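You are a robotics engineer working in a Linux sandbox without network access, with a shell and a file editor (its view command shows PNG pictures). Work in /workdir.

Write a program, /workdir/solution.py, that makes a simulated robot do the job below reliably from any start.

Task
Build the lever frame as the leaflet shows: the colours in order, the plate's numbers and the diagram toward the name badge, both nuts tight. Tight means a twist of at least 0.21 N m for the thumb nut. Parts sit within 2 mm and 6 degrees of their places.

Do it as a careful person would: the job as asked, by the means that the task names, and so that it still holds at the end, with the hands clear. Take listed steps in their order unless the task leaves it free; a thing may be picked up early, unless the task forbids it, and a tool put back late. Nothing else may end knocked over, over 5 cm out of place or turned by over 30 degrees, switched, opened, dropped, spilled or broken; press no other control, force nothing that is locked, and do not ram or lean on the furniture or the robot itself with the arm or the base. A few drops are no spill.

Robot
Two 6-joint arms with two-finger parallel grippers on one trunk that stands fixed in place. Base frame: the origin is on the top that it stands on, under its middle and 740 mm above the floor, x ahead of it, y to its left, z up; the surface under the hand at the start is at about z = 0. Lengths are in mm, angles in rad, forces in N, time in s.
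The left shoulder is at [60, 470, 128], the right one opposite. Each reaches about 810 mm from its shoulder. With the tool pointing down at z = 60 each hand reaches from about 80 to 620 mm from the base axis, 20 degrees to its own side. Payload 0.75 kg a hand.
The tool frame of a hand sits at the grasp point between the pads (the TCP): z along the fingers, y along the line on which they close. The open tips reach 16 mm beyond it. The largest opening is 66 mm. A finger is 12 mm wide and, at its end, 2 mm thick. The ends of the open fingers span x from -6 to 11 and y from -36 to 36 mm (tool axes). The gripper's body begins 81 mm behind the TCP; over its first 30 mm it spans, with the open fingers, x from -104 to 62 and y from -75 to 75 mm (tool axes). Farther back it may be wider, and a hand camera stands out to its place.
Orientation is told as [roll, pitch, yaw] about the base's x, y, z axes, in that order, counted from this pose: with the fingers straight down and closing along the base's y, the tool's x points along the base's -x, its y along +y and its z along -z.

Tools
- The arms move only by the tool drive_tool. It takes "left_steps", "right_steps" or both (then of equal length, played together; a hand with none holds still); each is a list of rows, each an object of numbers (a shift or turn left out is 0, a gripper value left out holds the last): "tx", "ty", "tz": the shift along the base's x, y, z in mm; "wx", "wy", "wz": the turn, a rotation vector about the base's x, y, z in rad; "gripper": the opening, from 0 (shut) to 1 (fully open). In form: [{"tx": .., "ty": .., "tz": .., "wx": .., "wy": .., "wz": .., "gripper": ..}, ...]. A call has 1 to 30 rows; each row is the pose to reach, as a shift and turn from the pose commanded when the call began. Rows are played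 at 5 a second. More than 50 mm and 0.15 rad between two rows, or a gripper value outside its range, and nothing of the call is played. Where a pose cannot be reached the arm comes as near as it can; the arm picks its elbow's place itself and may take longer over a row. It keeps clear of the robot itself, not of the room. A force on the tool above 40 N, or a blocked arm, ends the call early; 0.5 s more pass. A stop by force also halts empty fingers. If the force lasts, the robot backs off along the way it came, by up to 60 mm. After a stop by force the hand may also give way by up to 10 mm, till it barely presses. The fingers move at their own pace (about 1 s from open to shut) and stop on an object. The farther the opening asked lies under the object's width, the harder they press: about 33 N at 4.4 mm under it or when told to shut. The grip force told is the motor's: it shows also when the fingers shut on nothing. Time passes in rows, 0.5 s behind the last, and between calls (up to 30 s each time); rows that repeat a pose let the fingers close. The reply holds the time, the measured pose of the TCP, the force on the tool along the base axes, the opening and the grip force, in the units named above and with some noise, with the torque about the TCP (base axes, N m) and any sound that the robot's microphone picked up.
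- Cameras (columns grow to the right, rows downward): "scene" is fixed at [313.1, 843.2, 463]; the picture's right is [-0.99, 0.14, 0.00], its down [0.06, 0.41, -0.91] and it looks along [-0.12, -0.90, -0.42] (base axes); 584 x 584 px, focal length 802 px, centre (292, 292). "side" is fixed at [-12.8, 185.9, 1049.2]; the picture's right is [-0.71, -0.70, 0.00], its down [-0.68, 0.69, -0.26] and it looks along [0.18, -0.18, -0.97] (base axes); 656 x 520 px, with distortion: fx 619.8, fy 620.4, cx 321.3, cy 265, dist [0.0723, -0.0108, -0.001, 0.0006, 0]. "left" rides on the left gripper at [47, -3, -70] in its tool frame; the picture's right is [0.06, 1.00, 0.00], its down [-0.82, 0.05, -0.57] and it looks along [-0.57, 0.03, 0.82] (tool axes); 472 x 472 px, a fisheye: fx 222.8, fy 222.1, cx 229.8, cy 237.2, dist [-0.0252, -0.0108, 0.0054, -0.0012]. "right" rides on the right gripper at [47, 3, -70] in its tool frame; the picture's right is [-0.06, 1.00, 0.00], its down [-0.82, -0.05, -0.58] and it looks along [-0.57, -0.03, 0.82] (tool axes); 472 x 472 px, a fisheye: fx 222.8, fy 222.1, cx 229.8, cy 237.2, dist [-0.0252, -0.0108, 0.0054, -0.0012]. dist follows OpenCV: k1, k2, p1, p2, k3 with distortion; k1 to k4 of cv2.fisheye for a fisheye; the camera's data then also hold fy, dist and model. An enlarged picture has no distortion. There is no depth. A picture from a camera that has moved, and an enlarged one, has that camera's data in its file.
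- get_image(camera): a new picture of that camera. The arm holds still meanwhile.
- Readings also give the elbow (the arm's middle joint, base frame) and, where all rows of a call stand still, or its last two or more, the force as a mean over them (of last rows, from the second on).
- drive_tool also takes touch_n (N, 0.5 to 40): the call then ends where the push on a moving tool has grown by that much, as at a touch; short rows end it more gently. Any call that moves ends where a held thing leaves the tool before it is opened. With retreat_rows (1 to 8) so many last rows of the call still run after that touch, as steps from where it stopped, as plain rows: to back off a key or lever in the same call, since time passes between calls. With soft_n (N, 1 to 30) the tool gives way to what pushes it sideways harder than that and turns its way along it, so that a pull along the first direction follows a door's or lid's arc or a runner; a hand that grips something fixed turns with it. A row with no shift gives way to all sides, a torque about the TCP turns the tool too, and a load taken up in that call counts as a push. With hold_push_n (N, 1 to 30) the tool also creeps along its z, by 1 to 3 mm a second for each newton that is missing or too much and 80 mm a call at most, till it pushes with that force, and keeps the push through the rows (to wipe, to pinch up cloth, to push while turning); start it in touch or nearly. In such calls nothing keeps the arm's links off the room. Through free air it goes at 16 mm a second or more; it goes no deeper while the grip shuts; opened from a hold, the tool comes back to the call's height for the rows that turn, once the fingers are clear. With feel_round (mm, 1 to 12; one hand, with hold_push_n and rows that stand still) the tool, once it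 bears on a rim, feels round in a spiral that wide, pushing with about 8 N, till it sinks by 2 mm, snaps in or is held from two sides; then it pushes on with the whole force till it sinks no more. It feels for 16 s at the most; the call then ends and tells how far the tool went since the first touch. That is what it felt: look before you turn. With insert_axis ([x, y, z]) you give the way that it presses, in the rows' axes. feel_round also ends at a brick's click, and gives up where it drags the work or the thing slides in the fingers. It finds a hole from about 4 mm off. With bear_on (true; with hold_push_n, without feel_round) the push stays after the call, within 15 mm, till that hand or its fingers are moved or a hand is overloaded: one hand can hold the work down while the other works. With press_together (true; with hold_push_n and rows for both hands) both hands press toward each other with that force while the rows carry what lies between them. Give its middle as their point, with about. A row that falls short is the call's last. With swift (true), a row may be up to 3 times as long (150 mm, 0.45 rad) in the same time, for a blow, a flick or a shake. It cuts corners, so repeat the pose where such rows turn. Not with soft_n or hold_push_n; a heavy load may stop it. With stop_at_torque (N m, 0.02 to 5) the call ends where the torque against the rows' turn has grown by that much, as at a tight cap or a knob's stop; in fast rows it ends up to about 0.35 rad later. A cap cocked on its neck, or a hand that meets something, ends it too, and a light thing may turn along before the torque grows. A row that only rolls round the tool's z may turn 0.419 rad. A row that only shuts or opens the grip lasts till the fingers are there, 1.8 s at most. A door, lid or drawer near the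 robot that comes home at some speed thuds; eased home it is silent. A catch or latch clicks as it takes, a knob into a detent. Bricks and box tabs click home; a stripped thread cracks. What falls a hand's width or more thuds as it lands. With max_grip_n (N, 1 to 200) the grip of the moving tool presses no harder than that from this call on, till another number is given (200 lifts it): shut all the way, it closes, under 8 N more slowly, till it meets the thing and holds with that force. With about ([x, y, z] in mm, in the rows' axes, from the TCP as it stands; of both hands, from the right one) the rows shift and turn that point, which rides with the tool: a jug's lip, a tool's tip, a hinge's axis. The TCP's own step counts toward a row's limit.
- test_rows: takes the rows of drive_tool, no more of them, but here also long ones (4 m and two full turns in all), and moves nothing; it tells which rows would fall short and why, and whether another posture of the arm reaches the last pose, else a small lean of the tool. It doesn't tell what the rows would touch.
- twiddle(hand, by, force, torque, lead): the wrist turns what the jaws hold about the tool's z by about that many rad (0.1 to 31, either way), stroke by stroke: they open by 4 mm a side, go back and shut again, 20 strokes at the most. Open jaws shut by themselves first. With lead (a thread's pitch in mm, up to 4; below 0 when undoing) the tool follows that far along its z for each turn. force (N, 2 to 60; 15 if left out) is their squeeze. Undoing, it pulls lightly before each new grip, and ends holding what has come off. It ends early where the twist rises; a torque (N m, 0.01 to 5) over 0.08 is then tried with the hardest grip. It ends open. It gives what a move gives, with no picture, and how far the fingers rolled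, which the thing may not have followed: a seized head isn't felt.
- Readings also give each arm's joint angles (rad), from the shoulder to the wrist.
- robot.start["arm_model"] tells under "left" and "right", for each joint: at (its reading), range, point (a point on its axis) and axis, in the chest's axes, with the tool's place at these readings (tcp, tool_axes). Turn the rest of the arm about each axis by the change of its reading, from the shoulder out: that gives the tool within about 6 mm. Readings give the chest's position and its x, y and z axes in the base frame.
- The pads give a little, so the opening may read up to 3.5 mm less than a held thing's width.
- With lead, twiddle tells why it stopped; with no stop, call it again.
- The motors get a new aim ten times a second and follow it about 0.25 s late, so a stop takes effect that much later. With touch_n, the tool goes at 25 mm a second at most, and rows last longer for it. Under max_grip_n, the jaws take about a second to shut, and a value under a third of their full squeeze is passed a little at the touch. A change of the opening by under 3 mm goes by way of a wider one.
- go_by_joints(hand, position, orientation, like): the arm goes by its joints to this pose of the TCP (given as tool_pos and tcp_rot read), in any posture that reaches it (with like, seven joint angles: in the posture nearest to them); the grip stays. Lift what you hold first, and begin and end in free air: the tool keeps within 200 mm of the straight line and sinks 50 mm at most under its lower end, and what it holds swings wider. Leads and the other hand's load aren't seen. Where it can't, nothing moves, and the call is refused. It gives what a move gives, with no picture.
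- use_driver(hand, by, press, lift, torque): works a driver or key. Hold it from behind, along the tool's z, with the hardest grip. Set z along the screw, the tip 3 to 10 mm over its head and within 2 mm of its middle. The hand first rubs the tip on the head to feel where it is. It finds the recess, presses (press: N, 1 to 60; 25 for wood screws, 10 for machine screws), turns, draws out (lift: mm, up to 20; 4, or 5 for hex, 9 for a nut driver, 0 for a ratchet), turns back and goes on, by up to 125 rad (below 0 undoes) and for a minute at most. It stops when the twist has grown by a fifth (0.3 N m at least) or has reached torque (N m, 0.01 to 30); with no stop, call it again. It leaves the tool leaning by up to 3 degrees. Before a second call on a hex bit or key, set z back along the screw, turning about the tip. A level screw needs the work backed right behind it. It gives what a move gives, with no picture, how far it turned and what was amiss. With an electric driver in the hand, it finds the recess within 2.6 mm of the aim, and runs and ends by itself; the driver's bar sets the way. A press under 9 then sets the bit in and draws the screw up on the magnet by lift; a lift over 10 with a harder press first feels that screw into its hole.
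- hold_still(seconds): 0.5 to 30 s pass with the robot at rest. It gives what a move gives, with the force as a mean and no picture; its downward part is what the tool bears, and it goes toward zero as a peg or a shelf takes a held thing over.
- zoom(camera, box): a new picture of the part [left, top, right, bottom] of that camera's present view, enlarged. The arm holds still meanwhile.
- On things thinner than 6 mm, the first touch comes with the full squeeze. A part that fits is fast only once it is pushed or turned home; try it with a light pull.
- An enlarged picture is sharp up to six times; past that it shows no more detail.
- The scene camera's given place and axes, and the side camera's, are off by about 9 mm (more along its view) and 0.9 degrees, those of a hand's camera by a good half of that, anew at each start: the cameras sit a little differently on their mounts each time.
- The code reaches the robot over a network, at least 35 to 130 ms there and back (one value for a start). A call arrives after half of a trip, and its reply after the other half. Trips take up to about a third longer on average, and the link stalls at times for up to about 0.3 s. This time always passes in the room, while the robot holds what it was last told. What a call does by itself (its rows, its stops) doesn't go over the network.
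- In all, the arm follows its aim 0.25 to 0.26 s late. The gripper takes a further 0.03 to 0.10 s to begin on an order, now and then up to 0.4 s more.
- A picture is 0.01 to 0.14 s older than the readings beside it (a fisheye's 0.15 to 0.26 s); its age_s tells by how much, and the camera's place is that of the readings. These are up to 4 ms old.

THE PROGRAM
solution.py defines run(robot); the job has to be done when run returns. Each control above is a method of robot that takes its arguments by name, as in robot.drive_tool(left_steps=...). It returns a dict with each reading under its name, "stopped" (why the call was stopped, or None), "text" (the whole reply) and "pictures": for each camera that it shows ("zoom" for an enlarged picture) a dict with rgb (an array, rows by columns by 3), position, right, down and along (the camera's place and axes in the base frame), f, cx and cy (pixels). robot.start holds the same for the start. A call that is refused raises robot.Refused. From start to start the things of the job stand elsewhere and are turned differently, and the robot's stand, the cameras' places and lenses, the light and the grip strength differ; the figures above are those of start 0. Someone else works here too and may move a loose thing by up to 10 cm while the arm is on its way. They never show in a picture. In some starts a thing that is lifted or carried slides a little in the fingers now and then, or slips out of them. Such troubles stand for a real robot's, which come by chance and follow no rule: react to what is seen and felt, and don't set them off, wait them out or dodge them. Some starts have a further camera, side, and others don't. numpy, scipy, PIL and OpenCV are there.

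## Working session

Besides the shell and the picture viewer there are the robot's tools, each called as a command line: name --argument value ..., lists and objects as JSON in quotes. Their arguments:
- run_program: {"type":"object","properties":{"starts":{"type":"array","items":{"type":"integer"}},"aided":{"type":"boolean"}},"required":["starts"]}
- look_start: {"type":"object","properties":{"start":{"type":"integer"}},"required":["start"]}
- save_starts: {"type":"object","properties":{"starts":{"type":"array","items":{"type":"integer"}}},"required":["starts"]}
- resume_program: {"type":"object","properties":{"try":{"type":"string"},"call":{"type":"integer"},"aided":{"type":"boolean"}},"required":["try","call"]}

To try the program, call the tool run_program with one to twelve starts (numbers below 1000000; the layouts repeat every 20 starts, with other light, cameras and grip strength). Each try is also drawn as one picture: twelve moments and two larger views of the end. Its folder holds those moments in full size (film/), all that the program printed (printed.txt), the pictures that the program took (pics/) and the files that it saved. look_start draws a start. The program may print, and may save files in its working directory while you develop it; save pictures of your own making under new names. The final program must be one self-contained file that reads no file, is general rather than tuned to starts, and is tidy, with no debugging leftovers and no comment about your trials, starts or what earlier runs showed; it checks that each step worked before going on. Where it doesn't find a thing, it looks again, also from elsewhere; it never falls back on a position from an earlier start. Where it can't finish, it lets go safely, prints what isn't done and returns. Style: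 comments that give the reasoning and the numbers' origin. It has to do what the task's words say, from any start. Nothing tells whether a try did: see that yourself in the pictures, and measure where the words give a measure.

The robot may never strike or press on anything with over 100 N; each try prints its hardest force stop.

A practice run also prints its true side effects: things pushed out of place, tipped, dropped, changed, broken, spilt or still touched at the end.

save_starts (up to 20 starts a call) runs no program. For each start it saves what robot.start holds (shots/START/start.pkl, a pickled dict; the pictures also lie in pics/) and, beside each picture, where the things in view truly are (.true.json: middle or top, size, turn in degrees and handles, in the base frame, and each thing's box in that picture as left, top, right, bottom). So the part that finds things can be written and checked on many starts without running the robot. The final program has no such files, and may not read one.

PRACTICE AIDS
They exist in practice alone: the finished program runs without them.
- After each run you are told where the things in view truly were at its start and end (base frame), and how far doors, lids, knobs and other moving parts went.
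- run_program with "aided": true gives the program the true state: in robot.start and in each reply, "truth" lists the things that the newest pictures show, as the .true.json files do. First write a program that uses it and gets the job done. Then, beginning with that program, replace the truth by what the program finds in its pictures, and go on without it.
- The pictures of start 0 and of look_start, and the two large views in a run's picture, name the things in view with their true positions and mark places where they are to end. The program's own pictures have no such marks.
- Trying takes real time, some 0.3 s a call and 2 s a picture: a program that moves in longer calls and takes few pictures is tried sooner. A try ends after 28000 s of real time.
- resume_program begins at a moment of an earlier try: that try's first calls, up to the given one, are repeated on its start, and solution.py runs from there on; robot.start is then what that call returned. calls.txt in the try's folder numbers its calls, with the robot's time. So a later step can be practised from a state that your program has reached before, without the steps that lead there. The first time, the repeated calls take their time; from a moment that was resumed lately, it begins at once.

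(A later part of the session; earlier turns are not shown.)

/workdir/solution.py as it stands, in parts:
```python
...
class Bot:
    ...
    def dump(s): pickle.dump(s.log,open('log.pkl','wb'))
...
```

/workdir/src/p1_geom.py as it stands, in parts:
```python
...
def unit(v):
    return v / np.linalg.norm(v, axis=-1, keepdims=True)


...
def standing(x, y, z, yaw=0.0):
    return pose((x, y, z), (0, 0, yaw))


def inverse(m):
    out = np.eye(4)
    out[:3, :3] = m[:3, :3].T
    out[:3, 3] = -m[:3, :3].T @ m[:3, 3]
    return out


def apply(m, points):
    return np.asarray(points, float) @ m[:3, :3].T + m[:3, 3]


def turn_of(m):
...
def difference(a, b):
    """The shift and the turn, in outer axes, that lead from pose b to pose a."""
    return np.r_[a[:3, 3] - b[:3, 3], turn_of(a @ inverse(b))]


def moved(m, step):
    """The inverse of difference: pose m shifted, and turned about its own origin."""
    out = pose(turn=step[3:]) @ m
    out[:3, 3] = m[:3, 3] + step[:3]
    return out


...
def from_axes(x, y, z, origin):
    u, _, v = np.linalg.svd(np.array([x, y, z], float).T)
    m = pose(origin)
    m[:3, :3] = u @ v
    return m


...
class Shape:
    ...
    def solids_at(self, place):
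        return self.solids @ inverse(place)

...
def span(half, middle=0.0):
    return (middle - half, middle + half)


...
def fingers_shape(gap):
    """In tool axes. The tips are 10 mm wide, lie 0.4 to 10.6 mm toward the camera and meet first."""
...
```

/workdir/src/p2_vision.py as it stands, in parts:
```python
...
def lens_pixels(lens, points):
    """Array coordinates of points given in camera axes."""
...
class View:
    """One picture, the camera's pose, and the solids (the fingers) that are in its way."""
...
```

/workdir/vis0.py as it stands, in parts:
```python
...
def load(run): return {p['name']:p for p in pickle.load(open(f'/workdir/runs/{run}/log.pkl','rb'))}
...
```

View /workdir/start0/pics/000_scene.png

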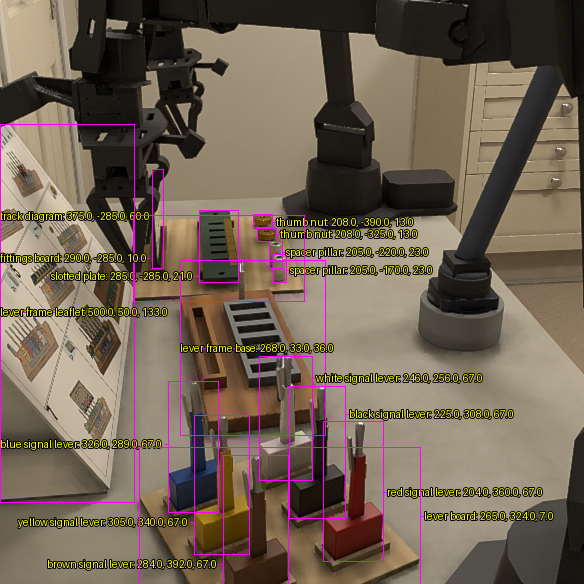

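View /workdir/start0/pics/000_side.png

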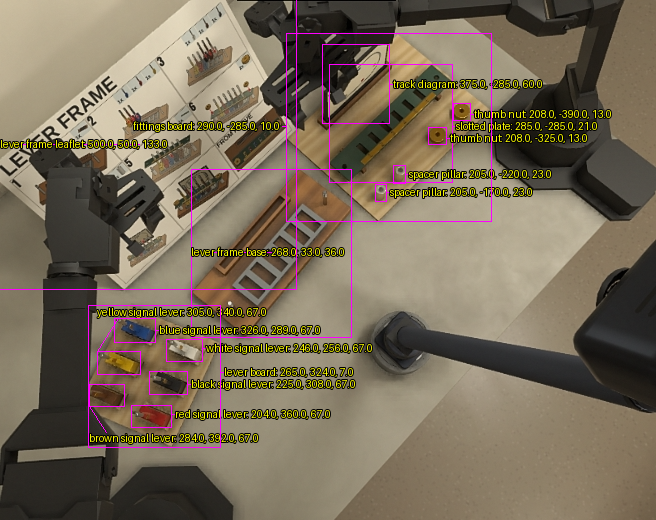

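View /workdir/v/a.png

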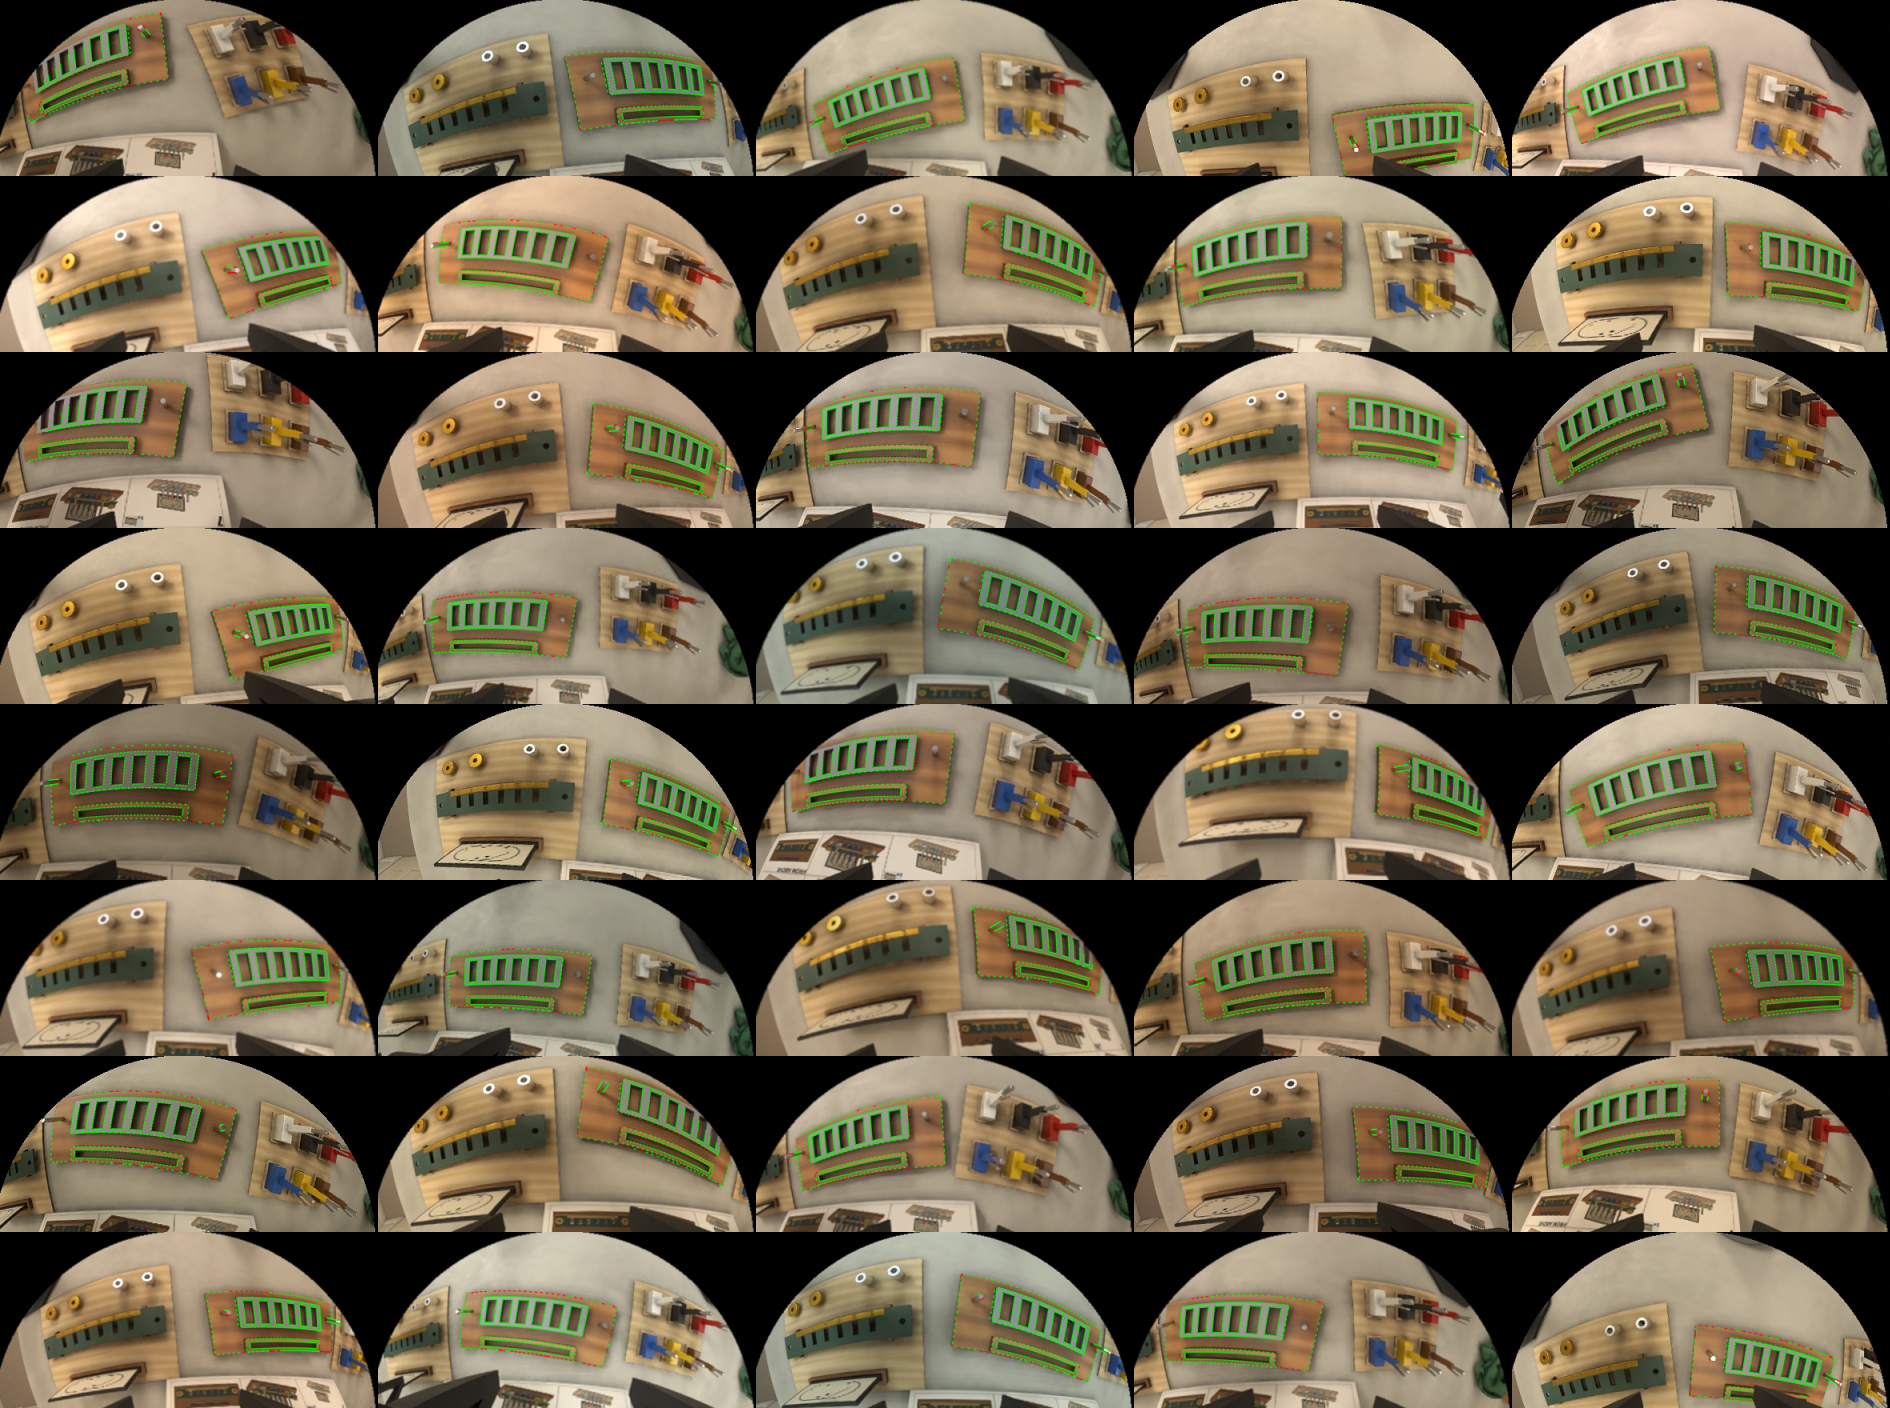

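```bash
cd /workdir && cat solution.py && cat fitkin.py && cat mont.py && ls v runs/005_start13 runs/004_start4 runs/003_start13 && cat shots/0/pics/000_side.true.json | head -c 3500
```

```text
import numpy as np, cv2, pickle
from scipy.spatial.transform import Rotation as Rot
R0=np.diag([-1.,1,-1])
def rpyR(rpy): return Rot.from_euler('xyz',rpy).as_matrix()@R0
class Bot:
    def __init__(s,robot):
        s.r=robot; s.last=robot.start; s.log=[]
        s.cmd={h:s.pose(h) for h in('left','right')}
    def pose(s,h): return np.array(s.last[h+'_tool_pos'],float), rpyR(s.last[h+'_tcp_rot'])
    def rows(s,h,p,R,n=None,grip=None,hold=0,step=35):
        p0,Ra=s.cmd[h]; d=np.array(p,float)-p0; w=Rot.from_matrix(R@Ra.T).as_rotvec()
        n=n or max(1,int(np.ceil(max(np.linalg.norm(d)/step,np.linalg.norm(w)/0.12))))
        rows=[]
        for i in list(range(1,n+1))+[n]*hold:
            a=i/n; row=dict(zip(('tx','ty','tz','wx','wy','wz'),map(float,np.r_[d*a,w*a])))
            if grip is not None: row['gripper']=grip
            rows.append(row)
        s.cmd[h]=(np.array(p,float),R)
        return rows
    def go(s,h,p,rpy=(0,0,0),grip=None,hold=0,n=None,**k):
        R=rpyR(rpy)
        s.last=s.r.drive_tool(**{h+'_steps':s.rows(h,p,R,n,grip,hold)},**k)
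        q,Q=s.pose(h)
        print(h,'t',s.last['time'],'cmd',np.round(p,1),np.round(rpy,3),'err',np.round(q-p,1),np.round(np.degrees(Rot.from_matrix(Q@R.T).as_rotvec()),2),'F',s.last[h+'_ft_force'],'gap',s.last[h+'_finger_gap'],s.last['stopped'] or '')
        return s.last
    def pic(s,h,name,box=None):
        r=s.r.zoom(camera=h,box=box) if box else s.r.get_image(camera=h)
        p=r['pictures']['zoom' if box else h]
        p=dict(p); p['name']=name; p['read']={k:v for k,v in s.last.items() if k not in('pictures','text','arm_model')}; p['cam']=h; p['box']=box; p['cmd']=dict(s.cmd); p['truth']=r.get('truth')
        s.log.append(p); cv2.imwrite(name+'.png',p['rgb'][:,:,::-1])
        return p
    def dump(s): pickle.dump(s.log,open('log.pkl','wb'))
def project(c,P):
    P=np.atleast_2d(P).astype(float); X=(P-c['position'])@np.array([c['right'],c['down'],c['along']]).T
    if c.get('model')=='fisheye':
        r=np.hypot(X[:,0],X[:,1]); th=np.arctan2(r,X[:,2]); k=c['dist']
        s=th*(1+k[0]*th**2+k[1]*th**4+k[2]*th**6+k[3]*th**8)/np.maximum(r,1e-9)
        return np.c_[c['f']*X[:,0]*s+c['cx'],c['fy']*X[:,1]*s+c['cy']]
    x=X[:,:2]/X[:,2:]
    if c.get('model')=='radial':
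        r2=(x**2).sum(1,keepdims=True); x=x*(1+c['dist'][0]*r2+c['dist'][1]*r2**2)
    return x*c['f']+[c['cx'],c['cy']]
def boxof(c,P,rad):
    P=np.array(P,float); u=project(c,P)[0]; k=c['f']*rad/np.linalg.norm(P-c['position'])
    H,W=c['rgb'].shape[:2]
    return [int(max(0,u[0]-k)),int(max(0,u[1]-k)),int(min(W,u[0]+k)),int(min(H,u[1]+k))]
JI=[0,1,3,4,5,6]
class Kin:
    def __init__(s,start,h):
        m=start['arm_model'][h]; s.q0=np.array(m['at'])[JI]; s.pt=np.array(m['point'])[JI]+start['chest position']; s.ax=np.array(m['axis'])[JI]; s.ax/=np.linalg.norm(s.ax,axis=1,keepdims=True)
        s.p=np.array(m['tcp'])+start['chest position']; U,_,V=np.linalg.svd(np.array(m['tool_axes']).T); s.R=U@V
    def fk(s,q):
        R=np.eye(3); t=np.zeros(3); A=[]; P=[]
        for i in range(6):
            A.append(R@s.ax[i]); P.append(R@s.pt[i]+t)
            r=Rot.from_rotvec(s.ax[i]*(q[i]-s.q0[i])).as_matrix(); t=t+R@(s.pt[i]-r@s.pt[i]); R=R@r
        p=R@s.p+t; A=np.array(A)
        return p,R@s.R,np.vstack([np.cross(A,p-np.array(P)).T,A.T])
    def ik(s,p,R,q):
        q=np.array(q,float)
        for _ in range(8):
            a,B,J=s.fk(q); q+=np.linalg.solve(J,np.r_[p-a,Rot.from_matrix(R@B.T).as_rotvec()])
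        return q
import time
def run(robot):
    np.set_printoptions(precision=1,suppress=True,linewidth=170)
    b=Bot(robot); h='left'; K=Kin(robot.start,h)
    b.go(h,[270,100,160],hold=3); out=[]
    p=np.array([270,100,160.]); t=time.time()
    def mv(tag,d,n=1,hold=0,**k):
        p[:]+=d; b.last=robot.drive_tool(left_steps=b.rows(h,p,R0,n,None,hold),**k)
        out.append((tag,b.last['time'],p.copy(),b.pose(h)[0],np.array(b.last['left_tcp_rot']),np.array(b.last['left_joint angles'])[JI],b.last['left_ft_force']))
    for i in range(6): mv('zero',[0,0,0])
    for i in range(14): mv('x.2',[0.2,0,0])
    for i in range(14): mv('z-.5',[0,0,-.5])
    for i in range(8): mv('z-.5n4',[0,0,-.5],n=4)
    for i in range(5): mv('up',[0,0,12],n=2); mv('down',[0,0,-12],n=2,hold=2)
    for i in range(5): mv('up',[0,0,12],n=2); mv('downslow',[0,0,-12],n=12)
    for i in range(4): mv('up',[0,0,12],n=2); mv('downtouch',[0,0,-12],n=2,touch_n=20)
    print('real',time.time()-t)
    pickle.dump(out,open('fr.pkl','wb'))
from vis0 import *
from lib0 import Kin,rpyR,JI
np.set_printoptions(precision=2,suppress=True,linewidth=170)
L=load('005_start13'); par,poses=pickle.load(open('base_fit.pkl','rb'))
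st=pickle.load(open('shots/13/start.pkl','rb')); K=Kin(st,'left')
X0=inv(T(rpyR(st['left_tcp_rot']),st['left_tool_pos']))@camT(st['pictures']['left'])
obs=[]
for k in range(11):
    c=L[f'v{k}']; Tr=camT(c)@inv(X0); qr=np.array(c['read']['left_joint angles'])[JI]; q=K.ik(Tr[:3,3],Tr[:3,:3],qr)
    Tt=T(rpyR(c["read"]["left_tcp_rot"]),c["read"]["left_tool_pos"]); q=K.ik(Tt[:3,3],Tt[:3,:3],qr); E=inv(Tt)@camT(c); print(k,(q-qr)*1e3,E[:3,3],Rot.from_matrix(E[:3,:3]@X0[:3,:3].T).as_rotvec()*1e3); obs.append((q,poses[k]@T(None,(0,0.43,1))))
def grav(q):
    p,R,J=K.fk(q); a=J[3:]; 
    # lever of gravity about each joint for a mass near the wrist
    w=p-R[:,2]*100; Jw=J[:3]+np.cross(a.T,w-p).T
    return -Jw[2]/400
def run(use):
    def res(x,show=False):
        out=[]; TB=T(Rz(np.radians(-91)+x[2]*.01),(287+x[0],35+x[1],0))
        for q,Q in obs:
            p,R,_=K.fk(q+x[3:9]*.01+use*x[15:21]*.01*grav(q)); Tc=T(R,p)@X0@dT(x[9:15]*[1,1,1,.01,.01,.01])
            E=Tc@Q@inv(TB); pt=ap(inv(E),p-[0,0,60]*np.array(1))-(p-[0,0,60]*np.array(1)); r=np.degrees(Rot.from_matrix(E[:3,:3]).as_rotvec())
            if show: print(pt,r)
            out+=[pt/0.3,r/0.1]
        return np.r_[np.concatenate(out),x[:3]/0.5,x[3:9]/6,x[9:12]/4,x[12:15]/0.7,x[15:21]/3]
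    r=least_squares(res,np.zeros(21)); print('base',r.x[:3],'dq(deg)',np.degrees(r.x[3:9]*.01),'cam',r.x[9:15],'comp',r.x[15:]); res(r.x,True)
run(0);run(1)
for s in range(0,20,5):
    st=pickle.load(open(f'shots/{s}/start.pkl','rb'))
    for h in('left','right'): print((inv(T(rpyR(st[h+'_tcp_rot']),st[h+'_tool_pos']))@camT(st['pictures'][h]))[:3].ravel())
import sys,cv2,numpy as np
def mont(files,out,n=3,scale=1.0,label=True):
    ims=[]
    for f in files:
        im=cv2.imread(f) if isinstance(f,str) else f.copy()
        if scale!=1: im=cv2.resize(im,None,fx=scale,fy=scale,interpolation=cv2.INTER_AREA if scale<1 else cv2.INTER_CUBIC)
        if label and isinstance(f,str): cv2.putText(im,f.split('/')[-1][:-4],(4,14),0,0.45,(0,255,255),1)
        ims.append(im)
    H=max(i.shape[0] for i in ims); W=max(i.shape[1] for i in ims)
    ims=[cv2.copyMakeBorder(i,0,H-i.shape[0],0,W-i.shape[1],0) for i in ims]
    n=min(n,len(ims))
    while len(ims)%n: ims.append(np.zeros_like(ims[0]))
    cv2.imwrite(out,np.vstack([np.hstack(ims[i:i+n]) for i in range(0,len(ims),n)]))
if __name__=='__main__':
    mont(sys.argv[4:],sys.argv[1],int(sys.argv[2]),float(sys.argv[3]))
runs/003_start13:
calls.txt
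film
film.png
l_base.png
l_base90.png
l_base_z.png
l_lev.png
l_lev2.png
log.pkl
pics
printed.txt
r_fit.png
r_fit_z.png
r_fit_z2.png
solution.py

runs/004_start4:
calls.txt
film
film.png
log.pkl
pics
printed.txt
scene_base.png
scene_brown.png
scene_diag.png
scene_nut.png
scene_pil.png
scene_plateE.png
scene_red.png
scene_studL.png
scene_studR.png
side_base.png
side_brown.png
side_diag.png
side_nut.png
side_pil.png
side_plateE.png
side_red.png
side_studL.png
side_studR.png
solution.py

runs/005_start13:
calls.txt
film
film.png
fleft0.25.png
fleft0.5.png
fleft0.75.png
fleft0.png
fleft1.png
fright0.25.png
fright0.5.png
fright0.75.png
fright0.png
fright1.png
fzleft0.25.png
fzleft0.5.png
fzleft0.75.png
fzleft0.png
fzleft1.png
fzright0.25.png
fzright0.5.png
fzright0.75.png
fzright0.png
fzright1.png
g1.png
g2.png
log.pkl
pics
printed.txt
s0.png
s1.png
s10.png
s11.png
s12.png
s13.png
s14.png
s15.png
s16.png
s17.png
s18.png
s19.png
s2.png
s20.png
s21.png
s22.png
s23.png
s24.png
s25.png
s26.png
s27.png
s28.png
s29.png
s3.png
s30.png
s31.png
s32.png
s33.png
s34.png
s35.png
s36.png
s37.png
s38.png
s39.png
s4.png
s5.png
s6.png
s7.png
s8.png
s9.png
solution.py
v0.png
v1.png
v10.png
v2.png
v3.png
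v4.png
v5.png
v6.png
v7.png
v8.png
v9.png

v:
a.png
all_scene.png
all_side.png
b.png
{"time_s": 0.0, "things": [{"name": "lever frame base", "centre": [268.0, 33.0, 36.0], "size": [290.0, 120.0, 72.0], "yaw": -85.0, "tilt": 0, "foot_top_z": [0.0, 72.0], "box": [191, 169, 351, 337]}, {"name": "yellow signal lever", "centre": [305.0, 340.0, 67.0], "size": [18.0, 44.0, 121.0], "yaw": -68.0, "tilt": 0, "foot_top_z": [6.0, 127.0], "box": [97, 351, 140, 374]}, {"name": "red signal lever", "centre": [204.0, 360.0, 67.0], "size": [18.0, 44.0, 121.0], "yaw": -68.0, "tilt": 0, "foot_top_z": [6.0, 127.0], "box": [131, 405, 171, 427]}, {"name": "blue signal lever", "centre": [326.0, 289.0, 67.0], "size": [18.0, 44.0, 121.0], "yaw": -68.0, "tilt": 0, "foot_top_z": [6.0, 127.0], "box": [114, 318, 155, 342]}, {"name": "black signal lever", "centre": [225.0, 308.0, 67.0], "size": [18.0, 44.0, 121.0], "yaw": -68.0, "tilt": 0, "foot_top_z": [6.0, 127.0], "box": [149, 371, 187, 394]}, {"name": "brown signal lever", "centre": [284.0, 392.0, 67.0], "size": [18.0, 44.0, 121.0], "yaw": -68.0, "tilt": 0, "foot_top_z": [6.0, 127.0], "box": [89, 384, 124, 406]}, {"name": "white signal lever", "centre": [246.0, 256.0, 67.0], "size": [18.0, 44.0, 121.0], "yaw": -68.0, "tilt": 0, "foot_top_z": [6.0, 127.0], "box": [166, 339, 202, 361]}, {"name": "slotted plate", "centre": [285.0, -285.0, 21.0], "size": [272.0, 50.0, 5.0], "yaw": -90.0, "tilt": 0, "foot_top_z": [18.0, 23.0], "box": [329, 64, 452, 182]}, {"name": "spacer pillar", "centre": [205.0, -170.0, 23.0], "size": [18.0, 18.0, 34.0], "yaw": -90.0, "tilt": 0, "foot_top_z": [6.0, 41.0], "box": [375, 184, 386, 201]}, {"name": "spacer pillar", "centre": [205.0, -220.0, 23.0], "size": [18.0, 18.0, 34.0], "yaw": -90.0, "tilt": 0, "foot_top_z": [6.0, 41.0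], "box": [393, 165, 405, 183]}, {"name": "track diagram", "centre": [375.0, -285.0, 60.0], "size": [160.0, 12.0, 108.0], "yaw": -90.0, "tilt": 0, "foot_top_z": [6.0, 114.0], "box": [322, 44, 389, 123]}, {"name": "thumb nut", "centre": [208.0, -325.0, 13.0], "size": [30.0, 30.0, 14.0], "yaw": 90.0, "tilt": 0, "foot_top_z": [6.0, 20.0], "box": [428, 127, 446, 144]}, {"name": "thumb nut", "centre": [208.0, -390.0, 13.0], "size": [30.0, 30.0, 14.0], "yaw": 90.0, "tilt": 0, "foot_top_z": [6.0, 20.0], "box": [453, 103, 470, 120]}, {"name": "lever frame leaflet", "centre": [500.0, 50.0, 133.0], "size": [420.0, 193.0, 265.0], "yaw": -90.0, "tilt": 0, "foot_top_z": [0.0, 266.0], "box": [-17, -5, 296, 289]}, {"name": "fittings board", "centre": [290.0, -285.0, 10.0], "size": [300.0, 230.0, 20.0], "yaw": -90.0, "tilt": 0, "foot_top_z": [0.0, 20.0], "box": [286, 33, 491, 221]}, {"name": "lever board", "centre": [265.0, 324.0, 7.0], "size": [180.0, 170.0, 13.0], "yaw": -68.0, "tilt": 0, "foot_top_z": [0.0, 13.0], "box": [88, 305, 220, 447]}]}
```

```bash
cd /workdir && ls runs/002_start13 runs/002_start13/pics | head -40; python3 - <<'E'
import pickle,numpy as np
st=pickle.load(open('shots/0/start.pkl','rb'))
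print([k for k in st]); print(st['arm_model']); print({k:v for k,v in st['pictures']['left'].items() if k!='rgb'})
L=pickle.load(open('runs/005_start13/log.pkl','rb'))
for p in L:
    if p['box'] : print(p['name'],p['box'],p['f'],p['cx'],p['cy'],p['rgb'].shape,[k for k in p]); break
print(L[0]['read'])
E
python3 mont.py v/b.png 3 1 runs/005_start13/g1.png runs/005_start13/g2.png runs/005_start13/fleft0.25.png runs/004_start4/scene_red.png runs/004_start4/scene_nut.png runs/004_start4/scene_studL.png
```

```text
runs/002_start13:
calls.txt
film
film.png
pics
printed.txt
side.png
solution.py
z_base.png
z_fit.png
z_fromabove.png
z_l1.png
z_l2.png
z_l3.png
z_l4.png
z_lev.png

runs/002_start13/pics:
000_left.json
000_left.png
000_right.json
000_right.png
000_scene.json
000_scene.png
000_side.json
000_side.png
002_side.json
002_side.png
003_zoom.json
003_zoom.png
004_zoom.json
004_zoom.png
005_zoom.json
005_zoom.png
006_zoom.json
006_zoom.png
007_zoom.json
007_zoom.png
008_zoom.json
008_zoom.png
['stopped', 'text', 'time', 'left_tool_pos', 'left_tcp_rot', 'left_ft_force', 'left_ft_torque', 'left_finger_gap', 'left_grasp_force', 'left_joint angles', 'left_elbow', 'right_tool_pos', 'right_tcp_rot', 'right_ft_force', 'right_ft_torque', 'right_finger_gap', 'right_grasp_force', 'right_joint angles', 'right_elbow', 'chest position', 'chest axes', 'pictures', 'arm_model']
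{'left': {'at': [0.72484, 0.18204, 0.0, 1.37706, 0.0, 1.59994, 0.71873], 'range': [[-3.05433, 3.05433], [-1.81514, 1.22173], [0.0, 0.0], [0.03491, 3.10669], [-3.05433, 3.05433], [-1.8326, 2.19911], [-3.05433, 3.05433]], 'point': [[60.0, 470.0, -48.0], [60.0, 470.0, 0.0], [60.0, 470.0, 0.0], [144.5, 395.2, 284.3], [294.2, 262.6, 286.6], [369.1, 196.3, 287.8], [367.7, 197.5, 183.1]], 'axis': [[0.0, 0.0, -1.0], [0.663, 0.7486, 0.0], [0.0, 0.0, 0.0], [0.663, 0.7486, 0.0], [-0.7486, 0.663, -0.0117], [0.663, 0.7486, -0.0001], [0.0131, -0.0115, 0.9998]], 'slides': [False, False, False, False, False, False, False], 'tcp': [366.5, 198.6, 88.1], 'tool_axes': [[-0.9999, 0.0053, 0.0124], [0.0054, 0.9999, 0.0114], [-0.0123, 0.0115, -0.9999]]}, 'right': {'at': [0.90111, 0.25499, 0.0, 1.27531, -0.00035, 1.62909, 0.8971], 'range': [[-3.05433, 3.05433], [-1.81514, 1.22173], [0.0, 0.0], [0.03491, 3.10669], [-3.05433, 3.05433], [-1.8326, 2.19911], [-3.05433, 3.05433]], 'point': [[60.0, -470.0, -48.0], [60.0, -470.0, 0.0], [60.0, -470.0, 0.0], [142.7, -365.5, 275.3], [266.8, -208.8, 283.4], [328.8, -130.5, 287.5], [327.7, -132.0, 182.8]], 'axis': [[0.0, 0.0, 1.0], [-0.7841, 0.6207, 0.0], [0.0, 0.0, 0.0], [-0.7841, 0.6207, 0.0], [0.6202, 0.7834, 0.0405], [-0.784, 0.6207, -0.0004], [-0.0107, -0.0141, -0.9998]], 'slides': [False, False, False, False, False, False, False], 'tcp': [326.7, -133.3, 87.8], 'tool_axes': [[-0.9999, -0.0032, 0.01], [-0.0034, 0.9999, -0.0141], [-0.0099, -0.0141, -0.9999]]}}
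{'position': array([320.8, 194.9, 287.8]), 'right': array([-0.0555,  0.9983,  0.0127]), 'down': array([0.824 , 0.0386, 0.5653]), 'along': array([ 0.5638,  0.0418, -0.8249]), 'f': 222.8, 'cx': 229.8, 'cy': 237.2, 'fy': 222.1, 'dist': array([-0.0252, -0.0108,  0.0054, -0.0012]), 'model': 'fisheye', 'age_s': 0.19}
v0 [110, 60, 350, 260] 274.6 235.2 394.9 (472, 472, 3) ['position', 'right', 'down', 'along', 'f', 'cx', 'cy', 'age_s', 'rgb', 'name', 'read', 'cam', 'box', 'cmd', 'truth']
{'stopped': None, 'time': 4.0, 'left_tool_pos': [270.8, 39.3, 160.5], 'left_tcp_rot': [0.009, -0.003, 0.0], 'left_ft_force': [-1.6, 3.1, -0.5], 'left_mean force': [-1.8, 3.32, -1.01], 'left_ft_torque': [0.09, 0.03, 0.0], 'left_finger_gap': 65.9, 'left_grasp_force': 0.0, 'left_joint angles': [1.119, 0.436, 0.0, 1.182, -0.005, 1.529, 1.117], 'left_elbow': [139.3, 306.5, 376.7], 'right_tool_pos': [234.5, -298.2, 264.4], 'right_tcp_rot': [0.002, -0.005, 0.004], 'right_ft_force': [1.5, 1.7, 0.8], 'right_mean force': [1.99, 1.42, 0.97], 'right_ft_torque': [0.02, -0.08, -0.02], 'right_finger_gap': 66.3, 'right_grasp_force': 0.1, 'right_joint angles': [0.78, -0.374, 0.0, 1.827, -0.002, 1.684, 0.777], 'right_elbow': [21.4, -511.1, 429.2], "left joints allow a turn about the tool's z of": [4.189, -1.92], 'chest position': [-0.1, -0.1, 128.0], 'chest axes': [[1.0, 0.0, 0.0], [0.0, 1.0, 0.0], [0.0, 0.0, 1.0]]}
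```

View /workdir/v/b.png

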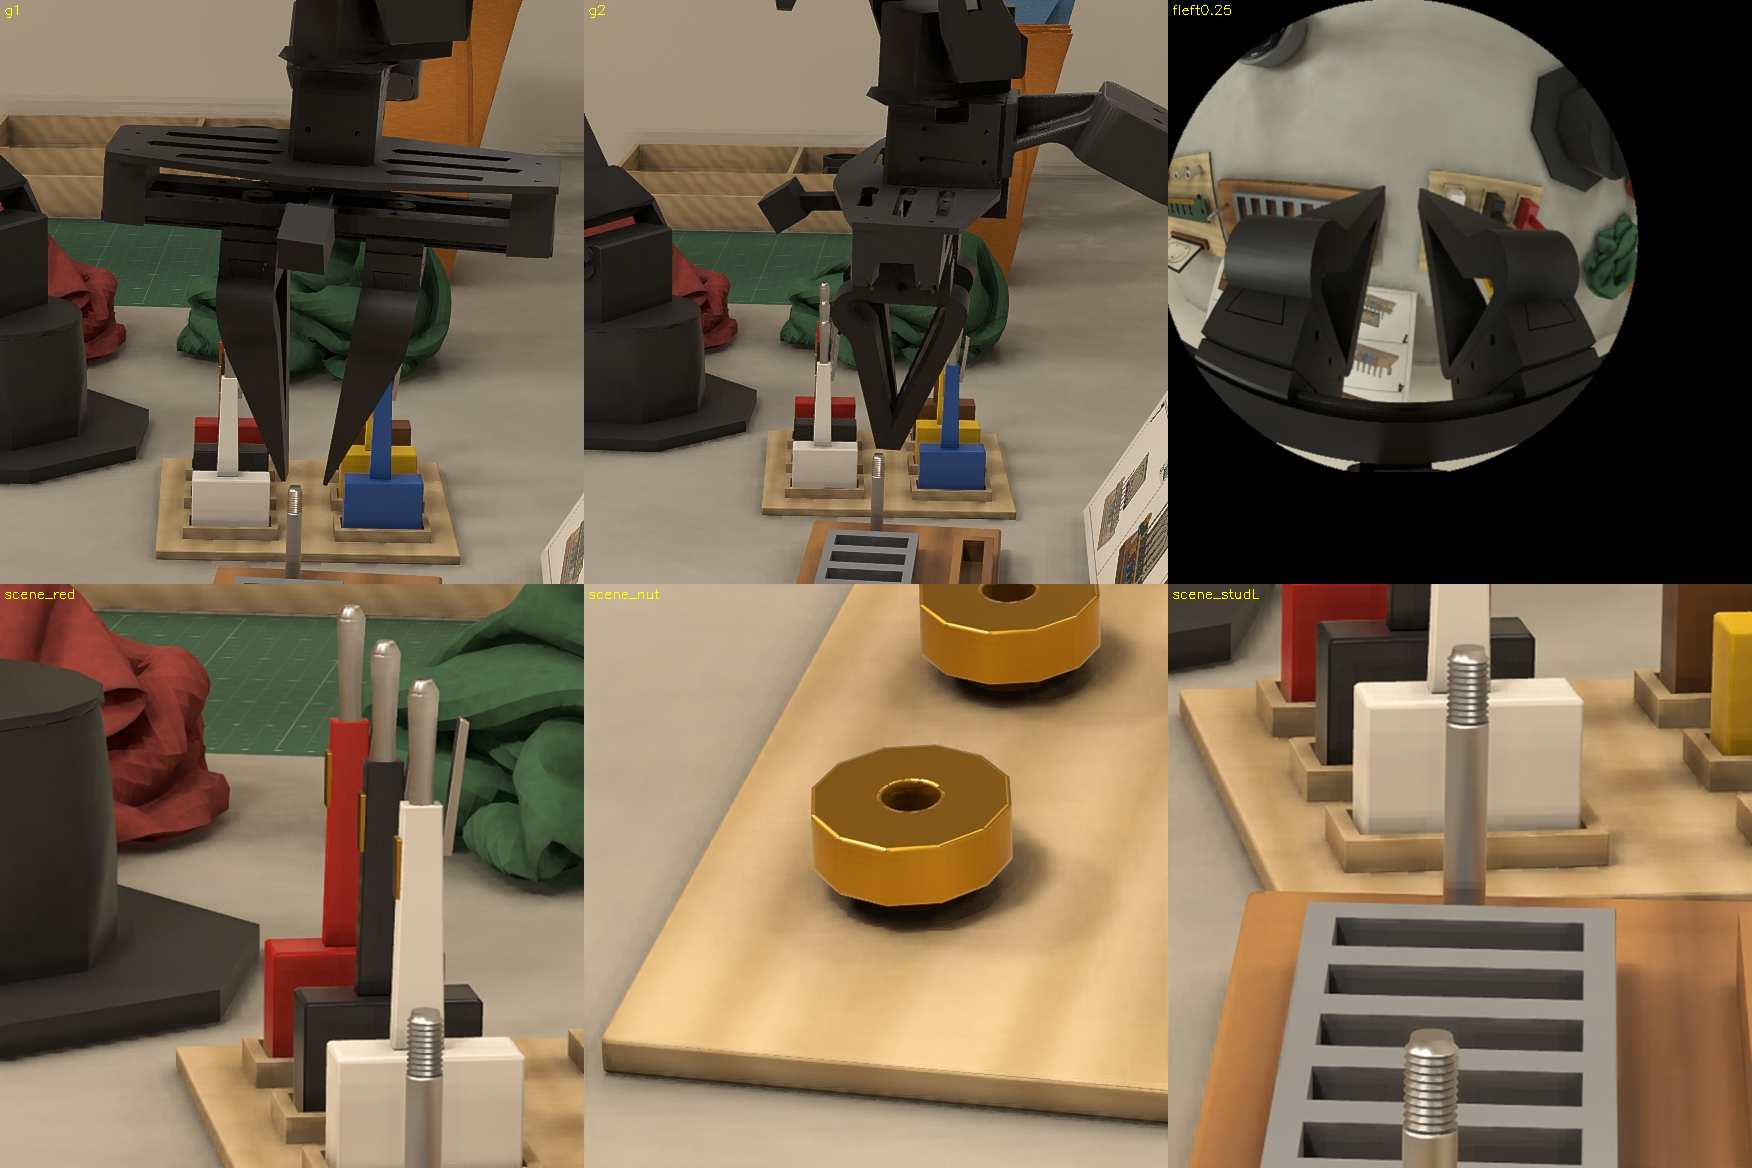

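```bash
cd /workdir && cat > src/p3_arm.py <<'E'

# ----------------------------------------------------------------------------------------------
# An arm: its readings are some degrees off and its joints stick, and this layer hides both
# ----------------------------------------------------------------------------------------------

JOINTS = [0, 1, 3, 4, 5, 6]     # the readings list seven joints, but the third never moves
WIDEST = 66.0                   # the gripper's largest opening
TIPS = 16.0                     # how far the fingertips reach beyond the TCP
POINTING_DOWN = np.diag([-1.0, 1.0, -1.0, 1.0])
# A joint stays this far (rad) behind its aim, whichever way it goes: measured by going to and fro.
FRICTION_LAG = np.array([0.0025, 0.013, 0.005, 0.003, 0.006, 0.004])
# Roughly the mm that the fingertips go for one rad of each joint.
LEVERAGE = np.array([500, 500, 350, 190, 190, 50])


class Trouble(Exception):
    """A step did not work; the message says what was seen or felt."""


def hand_at(x, y, z, yaw=0.0):
    """Fingers down; at yaw 0 they close along y and the camera is on the robot's side."""
    return standing(x, y, z, yaw) @ POINTING_DOWN


def camera_of(picture):
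    return from_axes(picture["right"], picture["down"], picture["along"], picture["position"])


class Arm:
    """All poses that go in and out are true ones, as far as offsets and mount are known."""

    def __init__(self, robot, side):
        self.robot, self.side = robot, side
        model, chest = robot.start["arm_model"][side], np.array(robot.start["chest position"])
        self.home = np.array(model["at"])[JOINTS]
        self.points = np.array(model["point"])[JOINTS] + chest
        self.axes = unit(np.array(model["axis"])[JOINTS])
        self.home_tool = from_axes(*model["tool_axes"], model["tcp"] + chest)
        self.offsets = np.zeros(6)      # true joint angles less read ones
        self.joints = self.home         # as read
        self.note(robot.hold_still(seconds=0.5))
        self.aim = self.read            # the pose last commanded
        self.sag = np.zeros(6)          # aim less reading in each joint, friction apart
        self.heading = np.zeros(6)      # the way each joint went last
        self.goal = self.joints         # where the last move was to end
        self.lens = robot.get_image(camera=side)["pictures"][side]
        self.told_mount = inverse(self.read) @ camera_of(self.lens)
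        self.mount = self.told_mount    # the camera's true pose in tool axes

    def forward(self, joints):
        """The tool's pose at these joint angles, and how it changes with each of them."""
        m, axes, points = np.eye(4), [], []
        for axis, point, angle in zip(self.axes, self.points, joints - self.home):
            axes.append(m[:3, :3] @ axis)
            points.append(apply(m, point))
            m = m @ pose(point, axis * angle) @ pose(-point)
        m = m @ self.home_tool
        return m, np.vstack([np.cross(axes, m[:3, 3] - points).T, np.transpose(axes)])

    def solve(self, target, joints):
        for _ in range(40):
            m, rates = self.forward(joints)
            step = np.linalg.lstsq(rates, difference(target, m), rcond=None)[0]
            size = np.abs(step).max()
            joints = joints + step * min(1, 0.3 / max(size, 1e-9))
            if size < 1e-4:
                return joints
        raise Trouble(f"the {self.side} arm cannot reach {np.round(target[:3, 3])}")

    def note(self, reply):
        roll, pitch, yaw = reply[self.side + "_tcp_rot"]
        self.read = (standing(*reply[self.side + "_tool_pos"], yaw) @ pose(turn=(0, pitch, 0))
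                     @ pose(turn=(roll, 0, 0)) @ POINTING_DOWN)
        # The pose is told more finely than the joint angles, which only pick the posture.
        self.joints = self.solve(self.read, np.array(reply[self.side + "_joint angles"])[JOINTS])
        self.gap = reply[self.side + "_finger_gap"]
        self.reply = reply

    @property
    def tool(self):
        return self.forward(self.joints + self.offsets)[0]

    def play(self, aims, grip=None, **options):
        """Sends these aims, one a row. Returns why the robot stopped, or None."""
        for first in range(0, len(aims), 30):
            some = aims[first:first + 30]
            rows = [dict(zip(("tx", "ty", "tz", "wx", "wy", "wz"), difference(aim, self.aim).tolist()))
                    for aim in some]
            if grip is not None:
                rows[0]["gripper"] = float(np.clip(grip / WIDEST, 0, 1))
            self.note(self.robot.drive_tool(**{self.side + "_steps": rows}, **options))
            self.aim = some[-1]
            if self.reply["stopped"]:
                self.lose_aim()
                return self.reply["stopped"]
        return None

    def lose_aim(self):
        """After the robot has moved by itself its aim is not known; it lies near the reading."""
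        self.aim, self.goal = self.read, self.joints
        self.sag, self.heading = np.zeros(6), np.zeros(6)

    def move(self, *targets, pace=35, grip=None, touching=False, rest=1):
        """Straight lines through the targets, at pace mm a row.

        Each joint's aim leads by its friction lag. What lag is left at the end is learned, unless
        the hand is touching something: then it is the push (about 1 N a mm)."""
        joints, aims = (self.goal if touching else self.joints), []
        here = self.forward(joints + self.offsets)[0]
        for target in targets:
            step = difference(target, here)
            rows = int(np.ceil(max(np.linalg.norm(step[:3]) / pace, np.linalg.norm(step[3:]) / 0.11, 1)))
            for row in range(1, rows + 1):
                before = joints
                joints = self.solve(moved(here, step * row / rows), joints + self.offsets) - self.offsets
                going = np.abs(joints - before) * LEVERAGE * rows > 0.25
                self.heading = np.where(going, np.sign(joints - before), self.heading)
                aims.append(self.forward(joints + self.sag + FRICTION_LAG * self.heading)[0])
            here = target
        self.goal = joints
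        stopped = self.play(aims + aims[-1:] * rest, grip)
        if stopped:
            raise Trouble(f"the {self.side} arm was stopped: {stopped}")
        if not touching:
            self.sag = self.solve(self.aim, self.joints) - self.joints - FRICTION_LAG * self.heading

    def settle(self, target, within=0.5, point=(0, 0, TIPS), tries=6, **options):
        """Goes to target, and corrects till this point of the tool is within so many mm of it."""
        for _ in range(tries):
            self.move(target, **options)
            tool = self.tool
            off = np.linalg.norm((apply(tool, point) - apply(target, point)) * [1, 1, 0.5])
            if off < within and np.linalg.norm(difference(tool, target)[3:]) < within * 0.012:
                break

    def grip(self, opening, **options):
        """Opens or shuts the fingers where they are. Returns the gap."""
        self.play([self.aim] * 2, opening, **options)
        return self.gap

    def look(self, points=None):
        """A view from the hand's camera: the whole picture, or enlarged to hold these points."""
        if points is None:
            picture = self.robot.get_image(camera=self.side)["pictures"][self.side]
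        else:
            pixels = lens_pixels(self.lens, apply(inverse(self.tool @ self.mount), points))
            size = self.lens["rgb"].shape[0]
            low = np.clip(pixels.min(0) - 4, 0, size - 40)
            high = np.clip(pixels.max(0) + 4, low + 40, size)
            box = [int(edge) for edge in (*low, *high)]
            picture = self.robot.zoom(camera=self.side, box=box)["pictures"]["zoom"]
        # The arm creeps a little after a move; the camera's data say where it has got to.
        self.read = camera_of(picture) @ inverse(self.told_mount)
        self.joints = self.solve(self.read, self.joints)
        tool = self.tool
        return View(picture, tool @ self.mount, fingers_shape(self.gap).solids_at(tool))


def corners(place, x, y, z):
    return apply(place, [(a, b, c) for a in x for b in y for c in z])
E
cat > build.py <<'E'
"""python3 build.py            -> final solution.py
   python3 build.py X [ckpt]   -> dev build with hooks + src/dev_X.py (ckpt: a pickle to embed as CKPT)"""
import sys,glob,base64,zlib
parts=[open(f).read() for f in sorted(glob.glob('/workdir/src/p[0-9]*.py'))]
if len(sys.argv)>1:
    parts.append(open('/workdir/src/hooks.py').read())
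    if len(sys.argv)>2: parts.append('CKPT=%r\n'%base64.b64encode(zlib.compress(open(sys.argv[2],'rb').read())))
    parts.append(open(f'/workdir/src/dev_{sys.argv[1]}.py').read())
src='\n'.join(parts); compile(src,'solution.py','exec'); open('/workdir/solution.py','w').write(src); print(len(src.splitlines()),'lines')
E
cat > src/hooks.py <<'E'
# ---- development hooks ----
import pickle, base64, zlib, time, os, traceback
np.set_printoptions(precision=2, suppress=True, linewidth=170)
LOG = dict(fits=[], moves=[], looks=[], truth=[], notes=[], replies=[])
class Spy:
    def __init__(s, robot, n=0):
        s.r, s.n, s.start, s.Refused, s.t, s.truth = robot, n, robot.start, robot.Refused, 0, {}
        s.see(robot.start)
    def see(s, out):
        s.t = out.get('time', s.t)
        tr = out.get('truth')
        if tr:
            LOG['truth'].append((s.n, tr))
    def __getattr__(s, name):
        if name.startswith('__'): raise AttributeError(name)
        def call(**k):
            out = getattr(s.r, name)(**k); s.n += 1; s.see(out)
            for c, p in (out.get('pictures') or {}).items(): p['call'] = s.n; p['cam'] = c
            if name not in ('zoom', 'get_image'):
                LOG['replies'].append((s.n, name, {a: b for a, b in k.items() if 'steps' not in a}, {a: b for a, b in out.items() if a not in ('pictures', 'truth', 'arm_model')}))
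            return out
        return call
SPY = [None]
def shape_name(shape):
    return next((k for k, v in globals().items() if v is shape), None) or shape
def light(v):
    return ({k: x for k, x in v.lens.items() if k != 'rgb'}, v.camera, v.blockers)
_fit = fit
def fit(views, shape, guess, spread, blockers=NOTHING, pivot=(0, 0, 0), starts=4):
    f = _fit(views, shape, guess, spread, blockers, pivot, starts)
    name = shape_name(shape)
    LOG['fits'].append(dict(views=[light(v) for v in views], shape=name if isinstance(name, str) else dict(name.__dict__), guess=guess, spread=spread, blockers=blockers, pivot=pivot, starts=starts,
                            pose=f.pose, support=f.support, count=f.count, information=f.information, n=SPY[0].n))
    return f
_move = Arm.move
def move(self, *a, **k):
    before = self.joints
    try: return _move(self, *a, **k)
    finally: LOG['moves'].append(dict(n=SPY[0].n, side=self.side, before=before, goal=self.goal, joints=self.joints, aim=self.solve(self.aim, self.joints), heading=self.heading, sag=self.sag, k=k,
                                      off=difference(self.tool, self.forward(self.goal + self.offsets)[0]), tool=self.tool))
Arm.move = move
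_look = Arm.look
def look(self, points=None):
    v = _look(self, points)
    LOG['looks'].append(dict(n=SPY[0].n, side=self.side, view=light(v), joints=self.joints, gap=self.gap, tool=self.tool, mount=self.mount, offsets=self.offsets))
    return v
Arm.look = look
def freeze(o):
    if isinstance(o, Spy): return ('@spy',)
    if isinstance(o, Shape): return ('@shape', shape_name(o))
    if isinstance(o, dict): return {k: freeze(v) for k, v in o.items()}
    if isinstance(o, list): return [freeze(v) for v in o]
    if type(o).__name__ in ('Arm', 'Job', 'Part', 'Fit'): return ('@obj', type(o).__name__, id(o), freeze(o.__dict__))
    if isinstance(o, np.ndarray) and o.dtype == np.uint8: return np.zeros_like(o)
    return o
def thaw(o, seen):
    if isinstance(o, tuple) and o and isinstance(o[0], str) and o[0][:1] == '@':
        if o[0] == '@spy': return SPY[0]
        if o[0] == '@shape': return globals()[o[1]]
        if o[2] not in seen:
            seen[o[2]] = x = object.__new__(globals()[o[1]]); x.__dict__.update(thaw(o[3], seen))
        return seen[o[2]]
    if isinstance(o, dict): return {k: thaw(v, seen) for k, v in o.items()}
    if isinstance(o, list): return [thaw(v, seen) for v in o]
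    return o
def checkpoint(job, name):
    SPY[0].hold_still(seconds=0.5)
    pickle.dump((SPY[0].n, freeze(job)), open(f'ck_{name}.pkl', 'wb')); print('checkpoint', name, 'call', SPY[0].n, 't', SPY[0].t)
def restore():
    SPY[0].n, state = pickle.loads(zlib.decompress(base64.b64decode(CKPT)))
    return thaw(state, {})
def say(*a): print(f'[{SPY[0].n} {SPY[0].t:.0f}s]', *a)
def xyzw(m): return np.r_[m[:3, 3], np.degrees(turn_of(m))]
_run = globals().get('run')
def run(robot):
    SPY[0] = Spy(robot); t = time.time()
    try: experiment(SPY[0])
    except Exception: traceback.print_exc(limit=-4, file=__import__('sys').stdout)
    finally:
        pickle.dump(LOG, open('log.pkl', 'wb')); print('calls', SPY[0].n, 'time', SPY[0].t, 'real', round(time.time() - t))
E
cat > src/dev_survey.py <<'E'
def experiment(robot):
    arms = [Arm(robot, s) for s in ('left', 'right')]
    pickle.dump([freeze(a) for a in arms], open('arms.pkl', 'wb'))
    for a, s in zip(arms, (1, -1)):
        a.move(hand_at(250, s * 300, 230), rest=2)
    for a, s in zip(arms, (1, -1)):
        a.look()
        for g in (66, 30, 10):
            a.grip(g); robot.hold_still(seconds=0.5)
            a.look(corners(a.tool, (-15, 18), span(g / 2 + 14), (-24, 20)))
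        a.grip(66)
        B = standing(280, 48, 0, -np.pi / 2)
        for x, y, z, yaw in ((300, 150, 210, 0), (290, 30, 120, 0), (270, 90, 120, -90), (220, 60, 170, 45), (290, 100, 110, -40), (260, 10, 160, -120)):
            a.move(hand_at(x, 30 + s * (y - 30) - (40 if s < 0 else 0), z, s * np.radians(yaw)), rest=2)
            a.look(); a.look(corners(B, span(150), span(70), (0, 40)))
        if s > 0:
            a.move(hand_at(230, 50, 220) @ pose(turn=(0, -0.5, 0)), rest=2); a.look()
        a.move(hand_at(250, s * 100, 230), hand_at(250, s * 300, 230), rest=2)
E
python3 build.py survey
```

```text
769 lines
```

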